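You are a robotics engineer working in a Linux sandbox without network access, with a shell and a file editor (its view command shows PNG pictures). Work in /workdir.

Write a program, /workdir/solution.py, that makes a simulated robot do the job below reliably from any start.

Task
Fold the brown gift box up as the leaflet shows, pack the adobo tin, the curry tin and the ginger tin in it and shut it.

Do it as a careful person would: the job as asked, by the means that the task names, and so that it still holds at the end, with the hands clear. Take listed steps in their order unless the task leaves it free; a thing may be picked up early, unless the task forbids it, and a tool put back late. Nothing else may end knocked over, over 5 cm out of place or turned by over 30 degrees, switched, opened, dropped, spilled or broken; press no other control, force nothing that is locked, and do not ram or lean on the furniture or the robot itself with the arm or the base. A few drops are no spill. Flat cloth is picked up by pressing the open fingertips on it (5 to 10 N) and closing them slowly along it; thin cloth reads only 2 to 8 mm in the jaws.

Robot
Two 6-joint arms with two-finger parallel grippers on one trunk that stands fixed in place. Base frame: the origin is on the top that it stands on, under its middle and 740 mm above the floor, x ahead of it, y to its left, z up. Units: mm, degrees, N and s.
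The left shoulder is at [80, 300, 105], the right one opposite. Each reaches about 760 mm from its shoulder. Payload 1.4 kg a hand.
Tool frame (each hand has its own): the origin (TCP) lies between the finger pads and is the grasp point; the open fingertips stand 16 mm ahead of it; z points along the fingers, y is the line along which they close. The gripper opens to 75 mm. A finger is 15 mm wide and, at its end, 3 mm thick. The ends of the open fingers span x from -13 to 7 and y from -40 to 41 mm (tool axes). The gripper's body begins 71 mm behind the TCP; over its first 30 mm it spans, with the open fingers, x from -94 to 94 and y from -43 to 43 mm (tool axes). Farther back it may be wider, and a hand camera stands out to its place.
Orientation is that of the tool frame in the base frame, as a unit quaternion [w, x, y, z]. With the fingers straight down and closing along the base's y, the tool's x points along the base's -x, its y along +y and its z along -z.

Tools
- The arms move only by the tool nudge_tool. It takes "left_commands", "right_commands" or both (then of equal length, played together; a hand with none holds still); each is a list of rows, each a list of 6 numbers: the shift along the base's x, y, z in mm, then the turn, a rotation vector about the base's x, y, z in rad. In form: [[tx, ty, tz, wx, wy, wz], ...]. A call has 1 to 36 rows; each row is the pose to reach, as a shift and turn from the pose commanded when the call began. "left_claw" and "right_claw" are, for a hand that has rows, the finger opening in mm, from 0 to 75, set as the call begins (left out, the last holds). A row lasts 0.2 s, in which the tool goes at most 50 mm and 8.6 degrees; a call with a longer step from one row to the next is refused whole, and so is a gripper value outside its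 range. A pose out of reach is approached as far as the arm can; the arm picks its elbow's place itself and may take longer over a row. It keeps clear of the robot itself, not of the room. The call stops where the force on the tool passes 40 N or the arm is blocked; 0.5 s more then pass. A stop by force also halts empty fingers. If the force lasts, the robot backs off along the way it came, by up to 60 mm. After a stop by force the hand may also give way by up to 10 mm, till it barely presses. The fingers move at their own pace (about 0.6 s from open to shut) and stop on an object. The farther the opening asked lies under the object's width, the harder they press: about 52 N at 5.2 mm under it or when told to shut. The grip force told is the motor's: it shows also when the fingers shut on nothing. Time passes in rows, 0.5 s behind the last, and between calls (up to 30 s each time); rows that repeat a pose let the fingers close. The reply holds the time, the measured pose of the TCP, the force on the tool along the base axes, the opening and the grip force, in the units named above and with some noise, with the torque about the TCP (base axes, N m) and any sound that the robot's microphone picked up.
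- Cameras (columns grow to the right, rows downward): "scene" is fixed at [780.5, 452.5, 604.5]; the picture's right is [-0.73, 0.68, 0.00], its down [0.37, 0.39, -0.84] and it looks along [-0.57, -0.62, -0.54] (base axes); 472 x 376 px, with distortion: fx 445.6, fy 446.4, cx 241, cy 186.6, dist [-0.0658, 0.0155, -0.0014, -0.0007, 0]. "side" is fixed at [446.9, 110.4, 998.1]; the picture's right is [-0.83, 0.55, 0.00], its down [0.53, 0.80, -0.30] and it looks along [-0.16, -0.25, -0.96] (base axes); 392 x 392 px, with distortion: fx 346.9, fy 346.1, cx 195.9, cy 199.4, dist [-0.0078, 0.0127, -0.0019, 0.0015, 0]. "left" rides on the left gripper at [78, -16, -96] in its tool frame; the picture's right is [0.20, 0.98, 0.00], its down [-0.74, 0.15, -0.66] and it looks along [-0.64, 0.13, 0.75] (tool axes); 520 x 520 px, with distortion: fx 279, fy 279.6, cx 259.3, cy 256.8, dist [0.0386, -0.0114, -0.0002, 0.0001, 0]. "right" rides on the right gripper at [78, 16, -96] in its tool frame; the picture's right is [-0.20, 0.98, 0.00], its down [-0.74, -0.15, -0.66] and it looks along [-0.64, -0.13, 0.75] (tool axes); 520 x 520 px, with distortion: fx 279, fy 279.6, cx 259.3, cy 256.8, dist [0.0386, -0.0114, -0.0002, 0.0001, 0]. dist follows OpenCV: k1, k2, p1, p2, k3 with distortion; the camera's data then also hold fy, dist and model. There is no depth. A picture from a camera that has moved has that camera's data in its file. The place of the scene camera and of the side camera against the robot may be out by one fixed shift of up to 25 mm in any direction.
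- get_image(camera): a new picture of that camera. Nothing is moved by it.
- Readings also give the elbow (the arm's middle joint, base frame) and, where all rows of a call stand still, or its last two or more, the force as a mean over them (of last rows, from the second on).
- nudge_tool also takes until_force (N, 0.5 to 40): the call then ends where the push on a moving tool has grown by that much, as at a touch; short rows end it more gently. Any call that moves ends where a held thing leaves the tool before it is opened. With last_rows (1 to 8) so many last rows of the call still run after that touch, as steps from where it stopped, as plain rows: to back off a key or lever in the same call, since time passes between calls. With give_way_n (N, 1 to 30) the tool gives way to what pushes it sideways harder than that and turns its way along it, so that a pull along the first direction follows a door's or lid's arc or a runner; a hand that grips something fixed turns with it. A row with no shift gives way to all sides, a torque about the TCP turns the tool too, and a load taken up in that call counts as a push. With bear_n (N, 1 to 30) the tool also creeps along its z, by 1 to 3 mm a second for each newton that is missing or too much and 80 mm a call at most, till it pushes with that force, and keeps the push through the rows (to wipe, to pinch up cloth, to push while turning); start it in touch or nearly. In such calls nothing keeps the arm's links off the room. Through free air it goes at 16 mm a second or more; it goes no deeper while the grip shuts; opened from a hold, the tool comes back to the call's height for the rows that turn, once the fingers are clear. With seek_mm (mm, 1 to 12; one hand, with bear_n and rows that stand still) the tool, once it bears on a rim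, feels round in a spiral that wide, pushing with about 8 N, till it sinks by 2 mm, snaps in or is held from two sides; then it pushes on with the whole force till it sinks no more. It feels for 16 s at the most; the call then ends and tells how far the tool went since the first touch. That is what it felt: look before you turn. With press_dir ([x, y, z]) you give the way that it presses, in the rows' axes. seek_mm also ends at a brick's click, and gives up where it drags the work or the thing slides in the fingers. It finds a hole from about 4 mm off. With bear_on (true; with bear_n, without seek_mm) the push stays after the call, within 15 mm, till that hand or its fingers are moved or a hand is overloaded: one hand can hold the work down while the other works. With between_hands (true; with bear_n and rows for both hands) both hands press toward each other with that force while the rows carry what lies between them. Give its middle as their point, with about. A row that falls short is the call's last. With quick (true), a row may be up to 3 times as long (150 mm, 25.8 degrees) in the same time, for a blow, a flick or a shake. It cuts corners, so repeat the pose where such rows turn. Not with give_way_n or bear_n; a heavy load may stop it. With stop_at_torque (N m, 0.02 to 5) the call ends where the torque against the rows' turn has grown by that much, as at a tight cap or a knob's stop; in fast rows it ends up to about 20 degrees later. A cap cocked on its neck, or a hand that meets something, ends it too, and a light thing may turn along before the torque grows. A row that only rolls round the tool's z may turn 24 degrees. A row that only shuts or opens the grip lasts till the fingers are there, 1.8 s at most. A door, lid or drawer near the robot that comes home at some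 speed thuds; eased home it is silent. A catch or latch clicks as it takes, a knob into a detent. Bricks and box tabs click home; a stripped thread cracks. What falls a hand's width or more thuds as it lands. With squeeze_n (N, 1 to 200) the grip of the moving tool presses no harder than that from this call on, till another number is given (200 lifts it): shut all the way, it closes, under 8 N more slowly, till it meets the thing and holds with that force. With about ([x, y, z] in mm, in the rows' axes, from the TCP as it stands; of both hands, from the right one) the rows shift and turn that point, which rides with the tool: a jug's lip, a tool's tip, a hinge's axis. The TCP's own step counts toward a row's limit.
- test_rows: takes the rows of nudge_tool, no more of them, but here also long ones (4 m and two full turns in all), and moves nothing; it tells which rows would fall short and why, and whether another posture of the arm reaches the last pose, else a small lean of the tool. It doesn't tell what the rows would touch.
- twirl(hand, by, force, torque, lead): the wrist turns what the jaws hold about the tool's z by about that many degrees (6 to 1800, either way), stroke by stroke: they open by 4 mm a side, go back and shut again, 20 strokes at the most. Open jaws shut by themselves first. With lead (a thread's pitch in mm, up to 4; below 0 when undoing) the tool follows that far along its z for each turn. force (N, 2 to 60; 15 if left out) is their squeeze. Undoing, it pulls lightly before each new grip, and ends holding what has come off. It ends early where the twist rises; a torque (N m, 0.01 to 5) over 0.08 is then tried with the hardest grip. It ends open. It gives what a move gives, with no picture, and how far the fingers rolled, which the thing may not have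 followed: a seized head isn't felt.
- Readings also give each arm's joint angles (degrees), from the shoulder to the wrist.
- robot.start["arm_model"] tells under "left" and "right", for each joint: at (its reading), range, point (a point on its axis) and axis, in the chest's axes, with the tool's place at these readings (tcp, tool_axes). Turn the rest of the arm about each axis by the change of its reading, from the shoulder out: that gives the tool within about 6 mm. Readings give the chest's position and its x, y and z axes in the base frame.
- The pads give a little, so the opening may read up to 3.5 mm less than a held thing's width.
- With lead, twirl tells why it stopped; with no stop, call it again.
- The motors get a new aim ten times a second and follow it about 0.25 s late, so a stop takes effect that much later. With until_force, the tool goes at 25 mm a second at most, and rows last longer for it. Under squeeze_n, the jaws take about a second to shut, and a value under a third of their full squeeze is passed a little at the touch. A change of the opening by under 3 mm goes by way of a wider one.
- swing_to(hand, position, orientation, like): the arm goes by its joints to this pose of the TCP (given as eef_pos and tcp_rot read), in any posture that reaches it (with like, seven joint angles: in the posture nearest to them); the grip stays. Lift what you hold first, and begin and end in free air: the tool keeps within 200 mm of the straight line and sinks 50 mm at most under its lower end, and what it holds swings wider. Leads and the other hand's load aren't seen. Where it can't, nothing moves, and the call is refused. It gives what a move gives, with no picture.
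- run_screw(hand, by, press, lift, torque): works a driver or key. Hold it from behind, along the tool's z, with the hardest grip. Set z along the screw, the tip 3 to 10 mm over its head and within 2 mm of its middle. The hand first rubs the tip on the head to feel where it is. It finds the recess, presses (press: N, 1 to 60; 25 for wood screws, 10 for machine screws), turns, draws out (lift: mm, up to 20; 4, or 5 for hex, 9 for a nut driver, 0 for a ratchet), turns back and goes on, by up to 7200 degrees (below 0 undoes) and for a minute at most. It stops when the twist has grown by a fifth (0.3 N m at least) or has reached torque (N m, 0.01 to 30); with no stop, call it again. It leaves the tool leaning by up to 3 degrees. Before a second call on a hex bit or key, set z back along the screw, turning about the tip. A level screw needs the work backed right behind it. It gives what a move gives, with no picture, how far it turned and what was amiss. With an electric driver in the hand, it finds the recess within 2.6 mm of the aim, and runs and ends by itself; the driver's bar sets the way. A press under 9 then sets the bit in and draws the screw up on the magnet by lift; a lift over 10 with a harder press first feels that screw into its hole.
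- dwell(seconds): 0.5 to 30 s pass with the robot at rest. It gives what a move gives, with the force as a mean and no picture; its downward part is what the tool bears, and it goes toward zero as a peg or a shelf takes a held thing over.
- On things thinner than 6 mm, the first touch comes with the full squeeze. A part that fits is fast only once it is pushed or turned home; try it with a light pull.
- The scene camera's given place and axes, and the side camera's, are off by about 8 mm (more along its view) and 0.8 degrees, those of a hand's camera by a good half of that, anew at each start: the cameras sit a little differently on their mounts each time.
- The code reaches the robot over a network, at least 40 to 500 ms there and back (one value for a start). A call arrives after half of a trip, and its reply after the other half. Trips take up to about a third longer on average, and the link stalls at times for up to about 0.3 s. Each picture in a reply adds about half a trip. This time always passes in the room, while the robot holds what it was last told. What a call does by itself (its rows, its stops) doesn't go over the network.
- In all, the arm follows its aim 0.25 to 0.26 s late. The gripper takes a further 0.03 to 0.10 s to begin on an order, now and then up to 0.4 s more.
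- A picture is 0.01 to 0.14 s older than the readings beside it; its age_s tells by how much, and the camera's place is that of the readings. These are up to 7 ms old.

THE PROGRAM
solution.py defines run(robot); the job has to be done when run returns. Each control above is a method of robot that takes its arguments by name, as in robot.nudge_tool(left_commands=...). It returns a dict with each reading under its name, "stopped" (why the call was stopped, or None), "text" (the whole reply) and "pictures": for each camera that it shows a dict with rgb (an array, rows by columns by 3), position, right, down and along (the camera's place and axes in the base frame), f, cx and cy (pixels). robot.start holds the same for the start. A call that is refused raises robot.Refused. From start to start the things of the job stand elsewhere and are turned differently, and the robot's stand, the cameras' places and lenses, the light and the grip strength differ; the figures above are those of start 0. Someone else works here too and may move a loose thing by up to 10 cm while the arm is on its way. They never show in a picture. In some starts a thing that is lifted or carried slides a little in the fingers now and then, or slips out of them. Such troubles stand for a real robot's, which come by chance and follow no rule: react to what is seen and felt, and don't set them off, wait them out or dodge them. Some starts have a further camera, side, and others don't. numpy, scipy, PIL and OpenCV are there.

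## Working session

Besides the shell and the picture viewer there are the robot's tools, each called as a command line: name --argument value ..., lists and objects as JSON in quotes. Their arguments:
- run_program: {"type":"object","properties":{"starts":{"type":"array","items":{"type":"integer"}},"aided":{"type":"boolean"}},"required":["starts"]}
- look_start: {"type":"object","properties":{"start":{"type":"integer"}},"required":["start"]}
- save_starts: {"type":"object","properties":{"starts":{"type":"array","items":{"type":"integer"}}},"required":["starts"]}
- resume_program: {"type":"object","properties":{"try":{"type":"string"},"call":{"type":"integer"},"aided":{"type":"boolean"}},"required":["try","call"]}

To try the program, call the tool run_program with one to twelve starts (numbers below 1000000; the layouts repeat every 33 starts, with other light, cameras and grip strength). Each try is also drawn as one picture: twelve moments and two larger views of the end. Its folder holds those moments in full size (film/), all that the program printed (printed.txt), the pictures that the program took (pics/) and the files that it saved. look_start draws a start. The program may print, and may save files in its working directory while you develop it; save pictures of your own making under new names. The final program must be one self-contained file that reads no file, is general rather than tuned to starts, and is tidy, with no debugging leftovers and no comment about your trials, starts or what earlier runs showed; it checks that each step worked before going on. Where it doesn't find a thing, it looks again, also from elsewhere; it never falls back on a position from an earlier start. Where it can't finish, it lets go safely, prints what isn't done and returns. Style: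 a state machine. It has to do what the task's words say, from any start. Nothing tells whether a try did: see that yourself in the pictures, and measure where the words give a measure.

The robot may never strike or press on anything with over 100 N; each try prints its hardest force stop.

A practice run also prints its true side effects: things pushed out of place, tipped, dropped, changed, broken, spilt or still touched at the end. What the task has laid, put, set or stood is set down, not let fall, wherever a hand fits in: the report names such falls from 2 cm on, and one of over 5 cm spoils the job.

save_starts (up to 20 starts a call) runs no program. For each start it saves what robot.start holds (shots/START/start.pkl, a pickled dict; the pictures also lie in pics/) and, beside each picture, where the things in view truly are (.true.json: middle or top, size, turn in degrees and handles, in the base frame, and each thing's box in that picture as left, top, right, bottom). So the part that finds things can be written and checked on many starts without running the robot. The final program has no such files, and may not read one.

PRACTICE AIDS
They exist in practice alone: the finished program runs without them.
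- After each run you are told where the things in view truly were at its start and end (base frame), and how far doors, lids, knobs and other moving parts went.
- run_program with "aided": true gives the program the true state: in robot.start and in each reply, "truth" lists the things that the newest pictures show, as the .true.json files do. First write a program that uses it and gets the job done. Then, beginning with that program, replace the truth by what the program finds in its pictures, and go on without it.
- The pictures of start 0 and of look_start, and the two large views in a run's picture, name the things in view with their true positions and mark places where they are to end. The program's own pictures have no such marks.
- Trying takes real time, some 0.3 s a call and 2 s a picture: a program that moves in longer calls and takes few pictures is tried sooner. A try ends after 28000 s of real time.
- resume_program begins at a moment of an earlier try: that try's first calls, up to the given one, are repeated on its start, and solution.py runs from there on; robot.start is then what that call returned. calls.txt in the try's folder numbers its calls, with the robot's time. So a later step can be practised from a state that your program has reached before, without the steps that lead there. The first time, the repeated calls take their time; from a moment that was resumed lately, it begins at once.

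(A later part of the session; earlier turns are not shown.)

```bash
cd /workdir; cat src/a_geometry.py src/b_arm.py src/c_box.py
```

```text
"""Folds the gift box, packs the three tins in it and shuts it.

The program is a state machine (Job).  It keeps one estimate (World) of the arms' true geometry, the cameras' places,
the box's pose and its crease angles, and corrects it with every picture.  Units are mm, degrees, N and N m.
"""
import contextlib
import copy
import math
import re
from typing import NamedTuple

import cv2
import numpy as np
from scipy.sparse.csgraph import dijkstra
from scipy.spatial.transform import Rotation

HANDS = ("left", "right")
SIDE = {"left": -1, "right": 1}
NAME_OF = {-1: "left", 1: "right"}
OTHER = {"left": "right", "right": "left"}
AHEAD, ALONG, UP = np.eye(3)
TIP = np.array([0.0, 0.0, 16.0])
TCP = np.zeros(3)


class Trouble(Exception):
    """A step did not turn out as it should."""


class Stopped(Trouble):
    """The robot stopped a move, or could not finish it."""


# ---------------------------------------------------------------------------------------------------------- geometry

def sind(degrees):
    return np.sin(np.radians(degrees))


def cosd(degrees):
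    return np.cos(np.radians(degrees))


def norm(vectors):
    return np.linalg.norm(vectors, axis=-1)


def unit(vectors):
    vectors = np.asarray(vectors, float)
    return vectors / np.maximum(norm(vectors), 1e-9)[..., None]


def wrapped(degrees):
    return (degrees + 180) % 360 - 180


def turn(vector):
    """The rotation about a vector by its length in degrees."""
    return Rotation.from_rotvec(np.radians(vector)).as_matrix()


def turn_between(first, second):
    """The vector whose turn takes the first axes to the second."""
    return np.degrees(Rotation.from_matrix(second @ np.swapaxes(first, -1, -2)).as_rotvec())


def turn_about(index, degrees):
    """Rotations about a coordinate axis, one for each angle."""
    out = np.zeros(np.shape(degrees) + (3, 3))
    a, b = (index + 1) % 3, (index + 2) % 3
    out[..., index, index] = 1
    out[..., a, a] = out[..., b, b] = cosd(degrees)
    out[..., b, a] = sind(degrees)
    out[..., a, b] = -out[..., b, a]
    return out


def tool_axes(fingers, camera):
    """The tool's orientation with its fingers along one direction and its camera side toward another."""
    z = unit(fingers)
    x = unit(camera - z * np.dot(camera, z))
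    return np.column_stack([x, np.cross(z, x), z])


class Aim(NamedTuple):
    """A pose of the tool, with the force and the moment that it is to put on its fingertips' surroundings."""
    place: np.ndarray
    axes: np.ndarray
    force: np.ndarray = np.zeros(3)
    moment: np.ndarray = np.zeros(3)

    @staticmethod
    def of(point, fingers, camera, force=(0, 0, 0), moment=(0, 0, 0), held=TIP):
        """The aim that brings the tool's point `held` to `point`, where the force acts."""
        axes, force = tool_axes(fingers, np.asarray(camera, float)), np.asarray(force, float)
        return Aim(point - axes @ held, axes, force, np.cross(axes @ (held - TIP), force) / 1000 + moment)

    @property
    def tip(self):
        return self.place + self.axes @ TIP

    def shifted(self, offset):
        return self._replace(place=self.place + offset)

    def backed(self, mm):
        return self.shifted(-self.axes[:, 2] * mm)

    def pushing(self, force=(0, 0, 0), moment=(0, 0, 0)):
        return self._replace(force=np.asarray(force, float), moment=np.asarray(moment, float))

    def turned(self, rotation, pivot):
        return self._replace(place=pivot + rotation @ (self.place - pivot), axes=rotation @ self.axes)

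    def toward(self, other, share):
        place, force, moment = (a + (b - a) * share for a, b in
                                ((self.place, other.place), (self.force, other.force), (self.moment, other.moment)))
        return Aim(place, turn(turn_between(self.axes, other.axes) * share) @ self.axes, force, moment)


class Frame:
    """Coordinates (f, u, z) on the box's base: f toward its front wall, u toward one of its sides, z up.

    A pose is (x, y, yaw); an array of poses gives as many frames.  The frame of side -1 is the mirror image of that of
    side +1, so one set of aims serves both hands.
    """

    def __init__(self, pose, side=1):
        self.pose = np.array(pose, float)
        self.side = side
        self.origin = self.pose * [1, 1, 0]
        self.axes = turn_about(2, self.pose[..., 2] - 90) * [1, side, 1]

    def point(self, local):
        return self.origin + self.axes @ np.asarray(local, float)

    def points(self, local):
        return self.origin[..., None, :] + local @ np.swapaxes(self.axes, -1, -2)

    def inside(self, points):
        return (points - self.origin) @ self.axes

    def place(self, aim):
        return Aim(self.point(aim.place), self.axes @ aim.axes * [1, self.side, 1], self.axes @ aim.force,
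                   self.side * self.axes @ aim.moment)

    def local(self, aim):
        return Aim(self.inside(aim.place), self.axes.T @ aim.axes * [1, self.side, 1])


# --------------------------------------------------------------------------------------------------------------- arms

class Arm:
    """Closed-form kinematics of one arm, as it is read and as it truly stands.

    The errors are: joint offsets (6), the foot's shift (3) and lean (2), the tool's shift (3), sag under gravity (4).
    """
    JOINTS = [0, 1, 3, 4, 5, 6]
    STRAIGHT = np.array([0, 0, 90, 0, 90, 0.0])
    TOOL = np.array([[0, 0, 1], [0, 1, 0], [-1, 0, 0.0]])
    ERRORS = 18
    LEANS = np.array([unit(np.subtract(way, 1)) * angle for angle in (2, 4, 7, 10, 14) for way in np.ndindex(3, 3, 3)])

    def __init__(self, model, chest):
        at = np.array(model["at"], float)[self.JOINTS]
        self.limits = np.array(model["range"], float)[self.JOINTS]
        points = np.vstack([np.array(model["point"], float)[self.JOINTS], model["tcp"]]) + chest
        axes = unit(np.array(model["axis"], float)[self.JOINTS])
        for i in range(6):
            step = turn(axes[i] * (self.STRAIGHT[i] - at[i]))
            points[i:] = (points[i:] - points[i]) @ step.T + points[i]
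            axes[i:] = axes[i:] @ step.T
        self.sign = np.sign(axes[range(6), [2, 1, 1, 1, 2, 0]])
        self.foot = points[0] * [1, 1, 0]
        flat = (points - self.foot) * [1, 0, 1]
        wrist = np.array([flat[4, 0], 0, flat[5, 2]])
        self.shoulder = flat[1]
        self.links = np.array([flat[2] - flat[1], flat[3] - flat[2], wrist - flat[3], flat[6] - wrist])
        self.planar = self.links[:3, 0] + 1j * self.links[:3, 2]
        self.error = np.zeros(self.ERRORS)

    def loads(self, joints):
        """The torque of gravity on each joint, as a share of a usual one."""
        angles = (joints - self.STRAIGHT) * self.sign
        pitch = np.cumsum(angles[..., 1:4], axis=-1)
        upper, fore, last = np.moveaxis((self.planar * np.exp(-1j * np.radians(pitch))).real, -1, 0)
        hand = 1.1 * last + 90 * cosd(pitch[..., 2]) * cosd(angles[..., 4])
        sideways = -sind(pitch[..., 2]) * sind(angles[..., 4])
        none = np.zeros_like(hand)
        return np.stack([none, (2.6 * upper + 1.6 * fore + hand) / 900, (1.6 * fore + hand) / 500, hand / 150, sideways, none], -1) * self.sign

    def offsets(self, joints, error):
        return error[:6] + self.loads(joints) * np.r_[0, error[14:18], 0]

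    def chain(self, joints, error=None):
        """The tool's place and axes, and the shoulder, elbow, forearm's end, wrist and wrist motor, at these readings."""
        error = self.error if error is None else error
        angles = (joints + self.offsets(joints, error) - self.STRAIGHT) * self.sign
        frame = turn_about(0, error[9]) @ turn_about(1, error[10]) @ turn_about(2, angles[..., 0])
        points = [self.foot + error[6:9] + frame @ self.shoulder]
        for i in range(3):
            frame = frame @ turn_about(1, angles[..., i + 1])
            points.append(points[-1] + frame @ self.links[i])
        points.append(points[3] + 55 * frame[..., 2])
        frame = frame @ turn_about(2, angles[..., 4]) @ turn_about(0, angles[..., 5])
        axes = frame @ self.TOOL
        return points[3] + frame @ self.links[3] + axes @ error[11:14], axes, np.stack(points, -2)

    def true(self, joints, error=None):
        return Aim(*self.chain(joints, error)[:2])

    def read(self, joints):
        return self.true(joints, np.zeros(self.ERRORS))

    def solve(self, aim):
        """The joint readings that truly give this pose, and the room in degrees that they leave to the limits."""
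        error = self.error
        lean = turn_about(0, error[9]) @ turn_about(1, error[10])
        wrist = (aim.place - aim.axes @ (error[11:14] + self.TOOL.T @ self.links[3]) - self.foot - error[6:9]) @ lean
        yaw = np.degrees(np.arctan2(wrist[..., 1], wrist[..., 0]))
        frame = turn_about(2, -yaw) @ lean.T @ aim.axes @ self.TOOL.T
        side = np.arcsin(np.clip(frame[..., 1, 0], -1, 1))
        pitch = np.arctan2(-frame[..., 2, 0], frame[..., 0, 0])
        pitch = np.where(pitch < -2, pitch + 2 * np.pi, pitch)
        roll = np.arctan2(-frame[..., 1, 2], frame[..., 1, 1])
        upper, fore, last = self.planar
        span = (np.hypot(wrist[..., 0], wrist[..., 1]) - self.shoulder[0] + 1j * (wrist[..., 2] - self.shoulder[2])
                - last * np.exp(-1j * pitch))
        cosine = (abs(span) ** 2 - abs(upper) ** 2 - abs(fore) ** 2) / (2 * abs(upper) * abs(fore))
        elbow = np.arccos(np.clip(cosine, -1, 1)) + np.angle(fore / upper)
        lift = -np.angle(span / (upper + fore * np.exp(-1j * elbow)))
        angles = np.degrees(np.stack([np.radians(yaw), lift, elbow, pitch - lift - elbow, side, roll], -1))
        joints = angles * self.sign + self.STRAIGHT
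        joints = joints - self.offsets(joints - error[:6], error)
        room = np.minimum(joints - self.limits[:, 0], self.limits[:, 1] - joints).min(-1)
        return joints, np.minimum(room, 200 * (0.97 - cosine))

    def reach(self, aim):
        """The joint readings for an aim; the tool leans about its fingertips by as little as the joints' limits need."""
        joints, room = self.solve(aim)
        if room > 2.5:
            return joints
        axes = turn(self.LEANS) @ aim.axes
        joints, room = self.solve(Aim(aim.tip - axes @ TIP, axes))
        best = (10 * np.minimum(room, 2.5) - norm(self.LEANS)).argmax()
        if room[best] < 1.5:
            raise Trouble(f"the place {aim.place.round()} is out of reach")
        return joints[best]


class Balls(NamedTuple):
    """A shape made of spheres."""
    centres: np.ndarray
    radii: np.ndarray

    def part(self, which):
        return Balls(self.centres[..., which, :], self.radii[which])

    def joined(self, *others):
        return Balls(*(np.concatenate(parts) for parts in zip(self, *others)))

    def gap_to(self, other):
        """The least distance between the surfaces of two shapes."""
        between = norm(self.centres[..., :, None, :] - other.centres[..., None, :, :])
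        return (between - self.radii[:, None] - other.radii).min((-1, -2))


# Spheres as (x, y, z, radius) in the tool's frame; a finger's y counts from its pad.
FINGER = np.array([(-1, 1, 11, 6), (-6, 2, 0, 11), (-3, 4, -17, 11), (-21, 4, -19, 11), (-4, 9, -37, 15), (-35, 9, -38, 15),
                   (-5, 13, -55, 17), (-38, 13, -55, 17), (-72, 13, -56, 17)], float)
PALM = np.array([(x, y, -76, 21) for x in (-79, -44, -8) for y in (-26, 26)] + [(-44, y, -70, 15) for y in (-52, 52)]
                + [(-44, 0, z, 32) for z in (-110, -145, -180)], float)
STALK = np.array([(0, 0, -116, 12), (25, 5, -112, 10), (50, 10, -106, 10), (81, 16, -101, 19)], float)
FINGERS = slice(0, 2 * len(FINGER))
GRIPPER = slice(0, FINGERS.stop + len(PALM))
HAND = slice(0, GRIPPER.stop + len(STALK))
MOVING = slice(0, HAND.stop + 8)
FOREARM = slice(HAND.stop + 2, MOVING.stop)
STAND = slice(MOVING.stop, None)
TRUNK = Balls(np.array([(0, 0, z) for z in range(20, 700, 45)], float), np.r_[50, np.full(15, 30.0)])


def trunk_clearance(whole):
    """The room between an arm and the space that the robot keeps free round its trunk."""
    return np.minimum(whole.part(MOVING).gap_to(TRUNK) - 15, whole.part(FOREARM).gap_to(TRUNK) - 30)


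def arm_balls(arm, hand, joints, gap):
    """The arm at these joint readings as spheres, from the fingers to the foot."""
    place, axes, points = arm.chain(joints)
    finger = FINGER + [0, gap / 2, 0, 0]
    tool = np.vstack([finger, finger * [1, -1, 1, 1], PALM, STALK * [1, SIDE[hand], 1, 1]])
    shoulder, elbow, forearm, wrist, motor = np.moveaxis(points, -2, 0)
    quarters = (0.25, 0.5, 0.75)
    links = [(wrist, 40), (motor, 38), (forearm, 42), *((forearm + (elbow - forearm) * t, 38) for t in quarters), (elbow, 52),
             *((elbow + (shoulder - elbow) * t, 40) for t in quarters), (shoulder, 48),
             (np.broadcast_to(arm.foot + 25 * UP, shoulder.shape), 48)]
    centres = place[..., None, :] + tool[:, :3] @ np.swapaxes(axes, -1, -2)
    return Balls(np.concatenate([centres, np.stack([p for p, _ in links], -2)], -2), np.r_[tool[:, 3], [r for _, r in links]])


# ---------------------------------------------------------------------------------------------------------------- box

CARD = 3.0


def mirrored(half):
    return half + [(f, -u) for f, u in half[::-1]]


def blank_panels():
    """Each panel of the flat blank: its parent, a point and the direction of its crease, and its outline (f, u)."""
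    ear = [(66, 100), (126.5, 100), (125, 135), (110, 160), (66, 160)]
    wing = [(-131.5, 92), (-132, 100), (-137.5, 111), (-149.7, 125.3), (-166, 138.5), (-185, 148), (-226.5, 148), (-247.3, 94), (-247.3, 92)]
    panels = {
        "base": (None, (0, 0), (0, 0), mirrored([(64, 103.3), (-64, 103.3)])),
        "front": ("base", (64, 0), (0, -1), mirrored([(117.5, 0.1), (120.7, 7.8), (129, 11), (129, 100), (64, 100)])),
        "back": ("base", (-64, 0), (0, 1), mirrored([(-64, 100), (-129, 100)])),
        "lid": ("back", (-129, 0), (0, 1), mirrored([(-129, 92), (-254.3, 92)])),
        "flap": ("lid", (-254.3, 0), (0, 1), mirrored([(-254.3, 87.4), (-294, 87.4), (-306, 82.5), (-312, 70)])),
    }
    for side, sign in SIDE.items():
        for name, parent, crease, outline in (
                ("front ear", "front", 100, ear),
                ("back ear", "back", 100, [(-f, u) for f, u in ear]),
                ("outer", "base", 103.3, [(65.4, 103.3), (65.4, 168.4), (-65.4, 168.4), (-65.4, 103.3)]),
                ("top", side + " outer", 168.4, [(61.2, 168.4), (61.2, 175.2), (-61.2, 175.2), (-61.2, 168.4)]),
                ("inner", side + " top", 175.2, [(60, 175.2), (60, 238), (-60, 238), (-60, 175.2)]),
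                ("wing", "lid", 92, wing)):
            panels[f"{side} {name}"] = (parent, (0, sign * crease), (sign, 0), [(f, sign * u) for f, u in outline])
    return panels


PANELS = blank_panels()
NAMES = list(PANELS)


def anticlockwise(outline):
    outline = np.array(outline, np.float32)
    return outline.astype(float)[::1 if cv2.contourArea(outline, True) > 0 else -1]


def sides_of(outline):
    """The start, end and right-hand normal of each side of a polygon."""
    ends = np.roll(outline, -1, axis=0)
    return zip(outline, ends, unit((ends - outline)[:, ::-1] * [1, -1]))


def panel_bounds():
    """Half planes (normal, offset) that enclose each panel, the same number for all."""
    hulls = [anticlockwise(cv2.convexHull(np.array(outline, np.float32))[:, 0]) for *_, outline in PANELS.values()]
    most = max(len(hull) for hull in hulls)
    return np.array([np.resize([(*normal, -normal @ start) for start, _, normal in sides_of(hull)], (most, 3)) for hull in hulls])


def rim_points(step=6):
    """Points along all outlines: (f, u), the outward normal, the panel's number and the number of the straight edge."""
    sides = [(panel, *side) for panel, (*_, outline) in enumerate(PANELS.values())
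             for side in sides_of(anticlockwise(outline)) if norm(side[1] - side[0]) > step]
    rows = np.array([(*(start + (end - start) * share), *normal, panel, edge)
                     for edge, (panel, start, end, normal) in enumerate(sides)
                     for count in [int(norm(end - start) / step)] for share in (np.arange(count) + 0.5) / count])
    return rows[:, :2], rows[:, 2:4], rows[:, 4].astype(int), rows[:, 5].astype(int)


def lineage(name):
    return {name} | lineage(PANELS[name][0]) if name else set()


BOUNDS = panel_bounds()
RIM, RIM_NORMAL, RIM_PANEL, RIM_EDGE = rim_points()
PIVOTS = np.array([(*pivot, CARD / 2) for _, pivot, _, _ in PANELS.values()])
CREASES = np.array([(*direction, 0) for _, _, direction, _ in PANELS.values()], float)
MOVED_BY = np.array([[crease in lineage(name) for crease in NAMES] for name in NAMES])


class Box:
    """The box's panels in space, for a pose (x, y, yaw, z, tilt about x, tilt about y) and the crease angles."""

    def __init__(self, pose, angles):
        self.centre = np.array([pose[0], pose[1], pose[3]])
        turns, shifts = [turn([pose[4], pose[5], 0]) @ Frame(pose[:3]).axes], [self.centre]
        for name, own, pivot in list(zip(NAMES, turn(CREASES * angles[:, None]), PIVOTS))[1:]:
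            parent = NAMES.index(PANELS[name][0])
            turns.append(turns[parent] @ own)
            shifts.append(turns[parent] @ (pivot - own @ pivot) + shifts[parent])
        self.turns, self.shifts = np.array(turns), np.array(shifts)

    def points(self, panels, flat):
        """Where points of the flat blank, each on one of these panels, are now."""
        return np.einsum("nij,nj->ni", self.turns[panels], flat) + self.shifts[panels]

    def rim(self, outward=0):
        return self.points(RIM_PANEL, np.c_[RIM + outward * RIM_NORMAL, np.zeros(len(RIM))])

    def local(self, points):
        """The points in each panel's coordinates, with heights from the middle of the card: (panel, point, 3)."""
        return (np.reshape(points, (1, -1, 3)) - self.shifts[:, None]) @ self.turns - CARD / 2 * UP

    @staticmethod
    def outside(local):
        return (local[..., :2] @ np.swapaxes(BOUNDS[..., :2], 1, 2) + BOUNDS[:, None, :, 2]).max(-1)

    def gap_to(self, balls):
        local = self.local(balls.centres)
        away = np.hypot(np.maximum(self.outside(local), 0), local[..., 2]).min(0) - CARD / 2
        return (away.reshape(balls.centres.shape[:-1]) - balls.radii).min(-1)

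    def hits(self, eye, points, margin=0.0):
        """How far behind each point the line of sight through it meets each panel; infinite where it misses."""
        start, ends = self.local(eye), self.local(points)
        share = start[..., 2] / (start[..., 2] - ends[..., 2] + 1e-9)
        met = (share > 0) & (self.outside(start + (ends - start) * share[..., None]) < margin)
        return np.where(met, (share - 1) * norm(points - eye), np.inf)

    def motions(self, panels, points):
        """How the points move for a unit change of each pose value and crease angle: (point, value, 3)."""
        every = np.arange(len(NAMES))
        axes = np.vstack([UP, AHEAD, ALONG, np.einsum("nij,nj->ni", self.turns, CREASES)])
        pivots = np.vstack([np.tile(self.centre, (3, 1)), self.points(every, PIVOTS)])
        moved = np.c_[np.ones((len(points), 3)), MOVED_BY[panels]]
        swings = np.radians(np.cross(axes, points[:, None] - pivots)) * moved[..., None]
        shifts = np.tile(np.eye(3), (len(points), 1, 1))
        return np.concatenate([shifts[:, :2], swings[:, :1], shifts[:, 2:], swings[:, 1:]], axis=1)
```

```bash
cd /workdir; cat src/e_body.py src/f_aims.py
```

```text
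# ------------------------------------------------------------------------------------------------------------- moving

class Body:
    """Sends joint paths as rows, with allowance for the joints' softness and friction.

    A path has one line for each step: six joint readings, then the force and the moment that the fingertips are to exert.
    """
    STIFFNESS = np.array([80, 80, 80, 10, 10, 10.0])
    FRICTION = np.array([0.35, 0.2, 0.41, 0.62, 0.78, 0.68])
    LOAD_FRICTION = np.array([0, 1.0, 0.57, 0.31, 0, 0])
    DROOP = np.array([0, 0.12, -0.2, -0.15, -0.47, 0])

    def __init__(self, robot):
        self.robot, self.reply, self.clicks = robot, robot.start, 0
        self.arms = {hand: Arm(robot.start["arm_model"][hand], np.array(robot.start["chest position"])) for hand in HANDS}
        self.sent, self.goal, self.lead = {}, {}, {}
        self.take_over()

    def take_over(self, commands=None):
        """Goes on from these joint commands, or from where the arms stand, as the robot does after a stop."""
        for hand in HANDS:
            joints = commands[hand] if commands else self.joints(hand)
            self.sent[hand], self.goal[hand], self.lead[hand] = joints, np.r_[joints, np.zeros(6)], np.zeros(6)

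    def joints(self, hand):
        return np.array(self.reply[hand + "_joint angles"], float)[Arm.JOINTS]

    def gap(self, hand):
        return self.reply[hand + "_finger_gap"]

    def pose(self, hand):
        return self.arms[hand].true(self.joints(hand))

    def aim(self, hand):
        goal = self.goal[hand]
        return self.arms[hand].true(goal[:6]).pushing(goal[6:9], goal[9:])

    def balls(self, hand, joints=None, gap=None):
        return arm_balls(self.arms[hand], hand, self.joints(hand) if joints is None else joints, self.gap(hand) if gap is None else gap)

    def shape(self, camera, joints=None):
        """What of the robot may stand in a camera's sight."""
        return TRUNK.joined(*(self.balls(hand, joints).part(GRIPPER) if hand == camera else self.balls(hand) for hand in HANDS))

    def picture(self, camera):
        picture = self.robot.get_image(camera=camera)["pictures"][camera]
        return View(camera, picture, self.joints(camera) if camera in HANDS else None, self.shape(camera))

    def wait(self, seconds):
        for start in range(0, seconds, 30):
            self.reply = self.robot.dwell(seconds=min(30, seconds - start))

    def strained(self, hand, joints, force, moment):
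        """The joint command at which the arm, standing at these readings, exerts this force and moment."""
        arm = self.arms[hand]
        pose = arm.true(joints[..., None, :] + np.vstack([np.zeros(6), 0.01 * np.eye(6)]))
        shifts = (pose.tip[..., 1:, :] - pose.tip[..., :1, :]) / 1000
        turns = pose.axes[..., 1:, :, :] @ np.swapaxes(pose.axes[..., :1, :, :], -1, -2)
        work = (shifts * force[..., None, :] + turns[..., [2, 0, 1], [1, 2, 0]] * moment[..., None, :]).sum(-1)
        return joints + np.degrees(work / math.radians(0.01) / self.STIFFNESS) + self.DROOP * arm.loads(joints)

    def friction(self, hand, joints):
        return self.FRICTION + self.LOAD_FRICTION * abs(self.arms[hand].loads(joints))

    def play(self, paths, claws=None, hold=2, **options):
        commands = {}
        for hand, path in paths.items():
            steps, lead, rows = np.array([self.goal[hand], *path]), self.lead[hand], []
            strained, limits = self.strained(hand, steps[:, :6], steps[:, 6:9], steps[:, 9:]), self.arms[hand].limits
            for last, command, band in zip(strained, strained[1:], self.friction(hand, steps[1:, :6])):
                lead = np.clip(lead + 3 * (command - last), np.minimum(-band, lead), np.maximum(band, lead))
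                rows.append(np.clip(command + lead, limits[:, 0] + 0.5, limits[:, 1] - 0.5))
            commands[hand], self.lead[hand], self.goal[hand] = rows + rows[-1:] * hold, lead, path[-1]
        self.send(commands, claws, **options)

    def send(self, commands, claws=None, **options):
        """Plays joint commands to their end, and takes them up again after a harmless stop."""
        count = max(map(len, commands.values()))
        commands = {hand: np.array([*rows, *[rows[-1]] * (count - len(rows))]) for hand, rows in commands.items()}
        options.update({hand + "_claw": claw for hand, claw in (claws or {}).items() if claw is not None})
        gaps, stops = {hand: self.gap(hand) for hand in HANDS if hand + "_claw" not in options}, 0
        while count:
            commands = {hand: np.vstack([self.sent[hand], rows]) for hand, rows in commands.items()}
            parts = np.max([self.parts(hand, rows, 46, 8) for hand, rows in commands.items()], axis=0)
            commands, before = {hand: subdivided(rows, parts) for hand, rows in commands.items()}, dict(self.sent)
            self.nudge({hand: rows[:36] for hand, rows in commands.items()}, options)
            options, done = {}, 36
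            if self.reply["stopped"] or "short by" in self.reply["text"]:
                stops += 1
                commands = {hand: np.tile(before[hand], (parts.sum(), 1)) for hand in HANDS} | commands
                done = self.go_on(commands, gaps, stops)
            commands, count = {hand: rows[done:] for hand, rows in commands.items()}, max(0, parts.sum() - done)

    def nudge(self, commands, options):
        for hand, rows in commands.items():
            start, poses = self.arms[hand].read(self.sent[hand]), self.arms[hand].read(rows)
            options[hand + "_commands"] = np.c_[poses.place - start.place, np.radians(turn_between(start.axes, poses.axes))].tolist()
        try:
            self.reply = self.robot.nudge_tool(**options)
        except self.robot.Refused as refusal:
            self.take_over(self.sent)
            raise Stopped(str(refusal)) from refusal
        self.sent.update({hand: rows[-1] for hand, rows in commands.items()})
        self.clicks += self.reply["text"].count("click")

    def go_on(self, commands, gaps, stops):
        """How many rows are done after a stop at which a hand only lost touch or fell a little short; other stops are trouble."""
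        touch = re.search(r"row (\d+).*held thing left", self.reply["stopped"] or "")
        short = re.search(r"(left|right) hand out of reach.*?row (\d+).*short by ([\d.]+) mm and ([\d.]+)", self.reply["text"])
        self.sent = {hand: self.joints(hand) for hand in HANDS}
        if stops < 5 and touch and all(self.gap(hand) > 0.8 * gap - 0.3 for hand, gap in gaps.items()):
            return int(touch[1]) - 1
        if stops < 5 and short and not self.reply["stopped"] and float(short[3]) < 15 and float(short[4]) < 6:
            rows, row = commands[short[1]], int(short[2]) - 1
            rows[norm(rows - rows[row]) < 0.01] = self.joints(short[1])
            return row
        self.take_over()
        raise Stopped(self.reply["stopped"] or "an arm fell short of its aim")

    def parts(self, hand, joints, mm, degrees):
        """Into how many rows each step between joint readings has to be cut."""
        poses = self.arms[hand].read(joints)
        shifts, turns = norm(np.diff(poses.place, axis=0)), norm(turn_between(poses.axes[:-1], poses.axes[1:]))
        return np.ceil(np.maximum(np.maximum(shifts / mm, turns / degrees), 1)).astype(int)

    def line(self, hand, aims, mm=25, degrees=5):
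        """The path that takes the tool through these aims in straight lines."""
        path, last = [], self.aim(hand)
        for aim in aims:
            count = math.ceil(max(1, norm(aim.place - last.place) / mm, norm(turn_between(last.axes, aim.axes)) / degrees,
                                  norm(aim.force - last.force) / 3))
            for step in (last.toward(aim, (i + 1) / count) for i in range(count)):
                path.append(np.r_[self.arms[hand].reach(step), step.force, step.moment])
            last = aim
        return path

    def move(self, hand, *aims, mm=25, degrees=5, claw=None, hold=2, **options):
        self.play({hand: self.line(hand, aims, mm, degrees)}, {hand: claw}, hold, **options)

    def follow(self, hand, corners, claw=None):
        """Goes through free air along straight lines in joint space."""
        path = []
        for start, end in zip([self.goal[hand][:6], *corners], corners):
            fine = np.linspace(start, end, 9)
            count = max(self.parts(hand, fine, 40 / 8, 7 / 8))
            path += [*np.linspace(start, end, count + 1)[1:], end]
        self.play({hand: np.c_[path, np.zeros((len(path), 6))]}, {hand: claw}, 1)

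    def grip(self, hand, claw, **options):
        self.play({hand: [self.goal[hand]] * 4}, {hand: claw}, **options)

    def relax(self, hand):
        """Lets the command come back to where the arm stands, so that it doesn't spring when it is freed."""
        joints = self.joints(hand)
        self.goal[hand], self.lead[hand] = np.r_[joints, np.zeros(6)], np.zeros(6)
        self.send({hand: np.linspace(self.sent[hand], joints, 4)[1:]})


def subdivided(rows, parts):
    return np.vstack([np.linspace(start, end, count + 1)[1:] for start, end, count in zip(rows, rows[1:], parts)])


class Planner:
    """Finds ways through free air for one arm, among the box, the tins and the rest of the robot."""
    LEVERS = np.array([6, 6, 5, 3.5, 3, 1.6])

    def __init__(self, body, hand, box, things, bounds, gap, load=None):
        self.body, self.hand, self.box, self.things, self.bounds, self.gap, self.load = body, hand, box, things, bounds, gap, load
        self.arm, self.other = body.arms[hand], body.balls(OTHER[hand])

    def fixed_clearance(self, whole):
        """The room in millimetres between the arm and what stays where it is, beyond what the robot keeps free by itself."""
        moving, (low, high) = whole.part(MOVING), self.bounds
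        walls = np.minimum(moving.centres[..., :2] - low, high - moving.centres[..., :2]).min(-1) - moving.radii
        return np.min([walls.min(-1), moving.gap_to(self.things), trunk_clearance(whole),
                       whole.part(HAND).gap_to(whole.part(STAND)) - 5], axis=0)

    def clearance(self, joints):
        whole = self.body.balls(self.hand, joints, self.gap)
        moving = whole.part(MOVING)
        rooms = [self.fixed_clearance(whole), (moving.centres[..., 2] - moving.radii).min(-1), self.box.gap_to(moving),
                 moving.gap_to(self.other) - 25]
        if self.load:
            load = Balls(self.arm.true(joints).tip[..., None, :], np.array([self.load]))
            rooms += [self.box.gap_to(load), load.gap_to(self.things)]
        return np.min(rooms, axis=0)

    def way(self, end, margin, random):
        """Corners in joint space that lead from where the arm is aimed to these joint readings."""
        ends = np.array([self.body.goal[self.hand][:6], end])
        rooms = self.clearance(ends)

        def clear(joints):
            needed = np.minimum(margin, (rooms - 2 + 0.12 * norm((joints[:, None] - ends) * self.LEVERS)).min(1))
            return self.clearance(joints) >= needed

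        def passable(start, stop):
            return clear(np.linspace(start, stop, 3 + int(norm((stop - start) * self.LEVERS) / 18))).all()

        if passable(*ends):
            return [end]
        for scatter in (12, 25, 45):
            nodes = self.vias(ends, scatter, random)
            nodes = np.vstack([ends, nodes[clear(nodes)][:110]])
            lengths, tried = norm((nodes[:, None] - nodes) * self.LEVERS) + 60, set()
            while len(tried) < 220:
                distances, before = dijkstra(lengths, indices=0, return_predecessors=True)
                if np.isinf(distances[1]):
                    break
                route = [1]
                while route[0]:
                    route.insert(0, before[route[0]])
                for pair in sorted(set(zip(route, route[1:])) - tried):
                    tried.add(pair)
                    if not passable(*nodes[list(pair)]):
                        lengths[pair] = lengths[pair[::-1]] = np.inf
                        break
                else:
                    return list(nodes[route[1:]])
        raise Trouble(f"there is no free way for the {self.hand} arm")

    def vias(self, ends, scatter, random):
        """Joint readings to pass through: the ends backed off and lifted, and random ones round the way between them."""
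        poses = [self.arm.true(joints) for joints in ends]
        near = [self.arm.solve(pose.backed(back).shifted(UP * lift)) for pose in poses
                for back, lift in ((40, 0), (80, 0), (0, 45), (0, 90), (50, 50), (90, 70))]
        near = np.vstack([*(joints for joints, room in near if room > 3), ends])
        first, second = near[random.integers(len(near), size=(2, 500))]
        between = first + (second - first) * random.uniform(size=(500, 1)) + random.normal(size=(500, 6)) * scatter * [0.7, 0.7, 0.7, 1, 1, 1]
        return np.vstack([near[:-2], np.clip(between, self.arm.limits[:, 0] + 6, self.arm.limits[:, 1] - 6)])


# ----------------------------------------------------------------------------------------------------------- gestures
# All aims are given in the box's frame (f, u, z), for a hand that works from the box's +u side.

class Stroke(NamedTuple):
    """A move through aims, with the finger opening that is set as it begins and the seconds to wait at its end."""
    aims: list
    claw: float = None
    mm: float = 25
    hold: int = 2
    wait: int = 0


def shutting(aim, mm=6):
    return Stroke([aim], claw=0, mm=mm, hold=4)


def aims_of(*gestures):
    return [aim for gesture in gestures for stroke in gesture for aim in stroke.aims]


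def rising(degrees):
    """The direction that rises by this angle from +f, and beyond 90 degrees sinks toward -f."""
    return np.array([cosd(degrees), 0, sind(degrees)])


def poke(f, u, z, inward, backward=0, roll=0, force=(0, 0, 0), held=TIP):
    """Fingers from above, leaning inward and backward; their jaws close along u at roll 0 and along f at roll 90."""
    fingers = unit([-np.tan(np.radians(backward)), -np.tan(np.radians(inward)), -1])
    return Aim.of(np.array([f, u, z], float), fingers, np.cross([sind(roll), -cosd(roll), 0], fingers), force, held=held)


def ear_aim(ear, skew, wall=0, depth=38, height=30, offset=(0, 0, 0), force=(0, 0, 0), moment=(0, 0, 0)):
    """A grip on the front ear from its free end, with the ear and the front wall at these angles."""
    out = ALONG * cosd(ear) + rising(wall + 90) * sind(ear)
    point = np.array([64, 100, 2]) + rising(wall) * height + out * depth + offset
    return Aim.of(point, rising(wall) * sind(skew) - out * cosd(skew), -rising(wall), force, moment, TCP)


DRAG_SPOTS = [Aim.of(np.array([f, u, 4.0]), -UP, camera) for u in (0, -60, 60) for f in (-15, -45) for camera in (ALONG, -ALONG)]
EAR_SPOT = np.array([50, 130, 0])
TAKE_EAR = [Stroke([ear_aim(45, 30, offset=(0, 45, 40))], claw=60),
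            Stroke([ear_aim(45, 30, offset=(0, 45, -10)), ear_aim(45, 30, offset=(0, 0, -10))], mm=12),
            shutting(ear_aim(45, 30), 25)]
LIFT_EAR = [Stroke([ear_aim(70, 30, offset=(0, 0, 6)), ear_aim(90, 30, offset=(0, 0, 6))], mm=15)]
BEND_FRONT = [Stroke([ear_aim(85, -5, wall, 34, 26, force=(0, 0, -3), moment=(0, -0.5, 0)) for wall in (14, 30, 46, 62)], mm=15, hold=4)]


def take_raised_ear(angle):
    aim = ear_aim(angle, -5, 0, 34, 26)
    return [Stroke([aim.backed(50)], claw=40), Stroke([aim], mm=15), shutting(ear_aim(80, -5, 0, 34, 26))]


def wall_aim(u, skew, camera, force=(0, 0, 0)):
    """A grip on the upright front wall from above."""
    return Aim.of(np.array([64, u, 36.0]), ALONG * sind(skew) - UP * cosd(skew), camera * ALONG, force)


HOLD_FRONT = wall_aim(60, -28, -1)


def take_wall(angle, u, skew, camera):
    """Straddles the front wall at its present angle and scoops it upright while the jaws shut."""
    aim = wall_aim(u, skew, camera)
    out = AHEAD * max(0, 64 * cosd(angle) - 25)
    return [Stroke([aim.shifted(out).backed(60)], claw=75),
            Stroke([aim.shifted(out + UP * 64 * (sind(angle) - 1))], mm=12),
            shutting(aim.pushing((0, 0, -3)))]


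def lid_aim(wall, lid=0, u=80, dip=0, skew=20, above=0, force=(0, 0, 0), moment=(0, 0, 0), held=TIP):
    """A grip on the lid from its side, over the wing, with the back wall and the lid at these angles."""
    along, normal = rising(180 - wall - lid), rising(90 - wall - lid)
    point = np.array([-64, u, 2]) + 65 * rising(180 - wall) + 78 * along + above * normal
    return Aim.of(point, -(ALONG * cosd(skew) + along * sind(skew)) * cosd(dip) - normal * sind(dip), -along, force, moment, held)


def lower_finger(wall, lid, u, dip, skew, above):
    return lid_aim(wall, lid, u, dip, skew, above, held=TIP - 37.5 * ALONG)


WING_SPOT = np.array([-207, 180, 0])
TAKE_FLAT_LID = [Stroke([lower_finger(0, 0, 185, 35, 0, 50)], claw=75),
                 Stroke([lower_finger(0, 0, 180, 35, 0, -16), lower_finger(0, 0, 122, 35, 0, -16)], mm=15),
                 Stroke([lower_finger(25, 10, 118, 15, 10, -5), lower_finger(25, 10, 115, 5, 20, -5), lower_finger(25, 10, 80, 0, 20, -8)], mm=15),
                 shutting(lid_aim(25, 5), 8)]


def take_raised_lid(wall, lid):
    return [Stroke([lid_aim(wall, lid).backed(110)], claw=60), Stroke([lid_aim(wall, lid)]), shutting(lid_aim(wall, lid))]


def raise_lid(start):
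    return [Stroke([*(lid_aim(wall) for wall in (45, 70) if wall > start), lid_aim(95, force=(0, 0, -3))], mm=20)]


def pin_down(f):
    """The shut fingertips press the flat side wall on the table."""
    return [Stroke([poke(f + 10, 210, 45, 12, 30)], claw=0), Stroke([poke(f, 205, 12, 12, 25), poke(f, 205, 3, 12, 25, force=(0, 0, -12))], mm=12)]


def crease_back(grip, start):
    """Swings a grip on the lid round the back wall's crease, which stands at this angle, as far over as it goes."""
    def at(wall, push=0, moment=0.0):
        return grip.turned(turn(ALONG * (wall - start)), np.array([-64, 0, 2])).pushing(-push * UP, moment * ALONG)
    over = [at(wall, push, 0.3) for wall, push in ((110, 4), (130, 4), (145, 4), (155, 4), (158, 9), (160, 15))]
    return [Stroke(over, mm=15), Stroke([at(120, 2), at(95)], mm=20)]


def behind_ear(end, angle, radius):
    """The point (f, u) just outside the front (end 1) or back (end -1) ear of an upright wall."""
    return np.array([end * (64 - radius * sind(angle) + 4 * cosd(angle)), 100 + radius * cosd(angle) + 4 * sind(angle)])


def sweep_ears(inward, backward, start=0):
    """Pushes the back ear, which may be bent back to this angle, and the front ear round with the shut fingertips."""
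    back = [poke(*behind_ear(-1, angle, radius) - (6, 0), 35, 57, max(lean, backward), -lean / 1.6, (cosd(angle), -1.3 * sind(angle), 0))
            for angle, radius, lean in ((0, 38, 0), (30, 42, 5), (60, 44, 15), (85, 44, 26), (115, 42, 38))]
    behind = min(-105, behind_ear(-1, start, 62)[0] - 16)
    front = [poke(*behind_ear(1, angle, 42), 28, inward, 0, 90, (-cosd(angle), -sind(angle), 0)) for angle in (0, 30, 60, 100)]
    return [Stroke([poke(behind - 5, 195, 70, 57, backward)], claw=0),
            Stroke([poke(behind - 7, 170, 40, 57, backward), poke(behind, 136, 35, 57, backward)]),
            Stroke(back, mm=12, hold=12),
            Stroke([poke(-10, 160, 50, 50, 10), poke(30, 165, 95, inward, 0, 90), poke(95, 142, 90, inward, 0, 90)]),
            Stroke([poke(95, 138, 28, inward, 0, 90), *front], mm=15, hold=10),
            Stroke([poke(10, 155, 28, inward, 0, 90)])]


CREASE_EARS = [Stroke([poke(-4, 155, 25, 38, 0, 90)], claw=66),
               Stroke([poke(-4, u, 25, 38, 0, 90, (0, -push, 0)) for u, push in ((125, 0), (100, 3.5), (75, 3))], mm=12),
               Stroke([poke(-6, 55, 25, 35, 0, 90, (0, -1.5, 0))], claw=75, mm=8, hold=4, wait=25),
               Stroke([poke(0, 100, 25, 38, 0, 90), poke(0, 160, 35, 38, 0, 90)], claw=66)]
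NUDGE_BACK = [Stroke([poke(-110, 170, 50, 60)], claw=0),
              Stroke([poke(-110, 90, 48, 60), poke(-75, 90, 48, 60), poke(-68, 90, 48, 60, force=(3, 0, 0))], mm=12),
              Stroke([poke(-95, 90, 48, 60), poke(-100, 170, 50, 60)], mm=12)]


def lift_side(backward):
    """Gets the shut fingertips under the side wall's free end, and raises the wall on them."""
    return [Stroke([poke(0, 265, 50, 45, backward)], claw=0),
            Stroke([poke(0, 265, 12, 48, backward), poke(0, 215, 12, 50, backward)], mm=15),
            Stroke([poke(0, 205, 45, 50, backward)], mm=10),
            Stroke([poke(0, u, z, inward, 20, force=(0, -push, lift)) for u, z, inward, push, lift in
                    ((175, 75, 48, 0.7, 0.7), (145, 85, 42, 1.2, 0.5), (115, 95, 35, 1.7, 0))], mm=12)]


def over_top(angle, inward, gap, push=2.5):
    """The inner one of the open fingers pushes the inner wall round the wall's top."""
    return poke(0, 100 - 45 * sind(angle), 67 + 45 * cosd(angle), inward, 28, force=(0, -push * cosd(angle), -push * sind(angle)),
                held=TIP + gap / 2 * ALONG)


ROLL_SIDE = [Stroke([over_top(-8, 35, 60, 1.5)], claw=60, mm=10),
             Stroke([over_top(30, 28, 60), over_top(60, 18, 60), over_top(90, 10, 60)], mm=10),
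             Stroke([over_top(120, 6, 50)], claw=50, mm=10, hold=0),
             Stroke([poke(0, 90, 30, 6, 28, force=(0, 0, -1))], claw=34, mm=10)]
RESUME_ROLL = [Stroke([poke(0, 125, 115, 35, 28, held=TIP + 30 * ALONG)], claw=60),
               Stroke([poke(0, u, 80, lean, 28, held=TIP + 30 * ALONG) for u, lean in ((110, 35), (60, 28))] + [over_top(90, 10, 60)], mm=10),
               *ROLL_SIDE[2:]]
PINCH_SIDE = [Stroke([poke(0, 100, 36, 0, 28)], claw=24, mm=10), Stroke([poke(0, 100, 36, 0, 28)], claw=0, hold=6)]
SINK_SIDE = [Stroke([poke(0, 100, 26, 0, 28, force=(0, 0, -13))], mm=4, hold=3)]
PRESS_SIDE = [Stroke([poke(15, 100, 90, 15, 25)]), Stroke([poke(5, 82, 80, 45, 20)], claw=0),
              Stroke([poke(0, 82, 55, 45, 20), poke(0, 82, 50, 45, 20, force=(0, 0, -13))], mm=6, hold=3),
              Stroke([poke(0, 82, 55, 45, 20), poke(10, 120, 120, 40, 20)])]
SIDE_GRIP = poke(17, 100, 25, 0, 25)
TAKE_SIDE = [Stroke([poke(45, 104, 95, 12, 25)], claw=45), Stroke([SIDE_GRIP]), shutting(SIDE_GRIP)]

TIN_GRIP = np.array([0, 0, 8.0])
TIN_SPOTS = np.array([(3, -59), (3, -7), (3, 45)], float)


def put_tin(f, u):
    """The way in from beside the box, down onto its base and along that to a spot."""
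    lean = np.interp(u, (-59, 45), (25, 12))

    def at(z, more=0, ahead=0, short=8, push=0):
        return poke(f + ahead, u + short + max(0, z - 30) * (32 - u) / 160, z, lean + more, 0, 90, (0, 0, -push), TIN_GRIP)
    gate = poke(45, 170 + 0.47 * (32 - u), 105, lean + 15, 0, 90, held=TIN_GRIP)
    return [gate, at(100, 12, 15 - f), at(55, 3), at(25), at(17), at(15, short=0), at(14, short=0, push=2)]


def on_lid(lid, along, u, hinge=-66):
    """A point of the lid, which leans forward from upright by this angle."""
    return np.array([hinge, u, 67]) + along * rising(90 - lid)


def wing_aim(wing, lid, slant, along=80, depth=30, push=0):
    """A grip on the lid's wing from its free corner."""
    up, out = rising(90 - lid), ALONG * cosd(wing) + rising(-lid) * sind(wing)
    point = on_lid(lid, along, 92, np.interp(lid, (-5, 15), (-69, -66))) + out * depth
    return Aim.of(point, -out * cosd(slant) - up * sind(slant), out * sind(slant) - up * cosd(slant), (0, 0, -push))


def take_wing(lid, slant, wing=0):
    def before(along, depth, ahead):
        aim = wing_aim(max(wing, 25), lid, slant)
        return aim.shifted(wing_aim(wing, lid, slant, along, depth).tip + ahead * ramp(wing, 25, 0) * AHEAD - aim.tip)
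    return [Stroke([before(95, 90, 12)], claw=70 if wing < 25 else 45), Stroke([before(80, 30, 8)], mm=15),
            shutting(wing_aim(max(wing, 22), lid, slant), 25)]


def lid_tip(lid, along=108, above=0, push=0):
    """The shut fingertips on the lid's outside."""
    f, u, z = on_lid(lid, along, 35) + (2.5 + above) * rising(180 - lid)
    return poke(f, u, z, 40, 22, 90, (0, 0, -push))


CATCH_LID = [Stroke([poke(-10, 135, 145, 5, 50), poke(-15, 110, 180, 30, 25, 45)], claw=0),
             Stroke([lid_tip(44, 135, 25), lid_tip(45, 135, push=1.5)], mm=12)]
LOWER_LID = [Stroke([lid_tip(52, 121, push=3), lid_tip(60, 110, push=3)], mm=6)]
REACH_LID = [Stroke([lid_tip(68, above=25)], claw=0), Stroke([lid_tip(72)])]
PRESS_LID = [Stroke([lid_tip(80, push=2), lid_tip(90, push=3), lid_tip(91, push=8)], mm=8),
             Stroke([lid_tip(88), lid_tip(70, above=15), lid_tip(66, above=30)])]
STEADY = [Stroke([poke(-35, 125, 120, 25, 15)], claw=0), Stroke([poke(-35, 110, 76, 25, 15)]),
          Stroke([poke(-35, 96, 73, 25, 15), *(poke(-35, 97, 68, 25, 15, force=(0, 0, -push)) for push in (2, 11))], mm=6)]


def flap_aim(flap, lid, pull=0.0, moment=0.0):
    """A grip on the tuck flap from its side."""
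    out = rising(90 - lid - flap)
    return Aim.of(on_lid(lid, 125.3, 76) + 38 * out, out * sind(13) - ALONG * cosd(13), out, pull * rising(180 - lid), (0, moment, 0))


def take_flap(lid, flap=0):
    aim = flap_aim(max(flap, 19), lid)
    around = aim.shifted(flap_aim(flap, lid).tip - aim.tip)
    return [Stroke([around.shifted((0, 55, 8))], claw=40), Stroke([around.shifted((0, 0, 5))]),
            shutting(aim.shifted(flap_aim(max(flap, 19), lid - 3).tip - aim.tip))]


def tuck_flap(start=0):
    """Lifts the lid by its flap, bends the flap down, lowers it in behind the front wall and draws the fingers out."""
    return [Stroke([flap_aim(max(start, 28), 58, 1.4, 0.12), flap_aim(max(start, 50), 48, 2, 0.13)]),
            Stroke([flap_aim(flap, 48, 2, 0.03 + 0.002 * flap) for flap in np.linspace(max(start, 50), 108, 7)], hold=6),
            Stroke([flap_aim(108, 54, 1, 0.24), flap_aim(108, 60, 1, 0.24)], mm=8),
            Stroke([flap_aim(flap, lid, 0.3, 0.24) for flap, lid in ((107, 64), (106, 67), (104, 70))], mm=8),
            Stroke([flap_aim(95, 70, 0, 0.05)], mm=6),
            Stroke([flap_aim(95, 70)], claw=11),
            Stroke([flap_aim(95, 69).backed(25), flap_aim(95, 67).backed(60)], mm=8)]
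```

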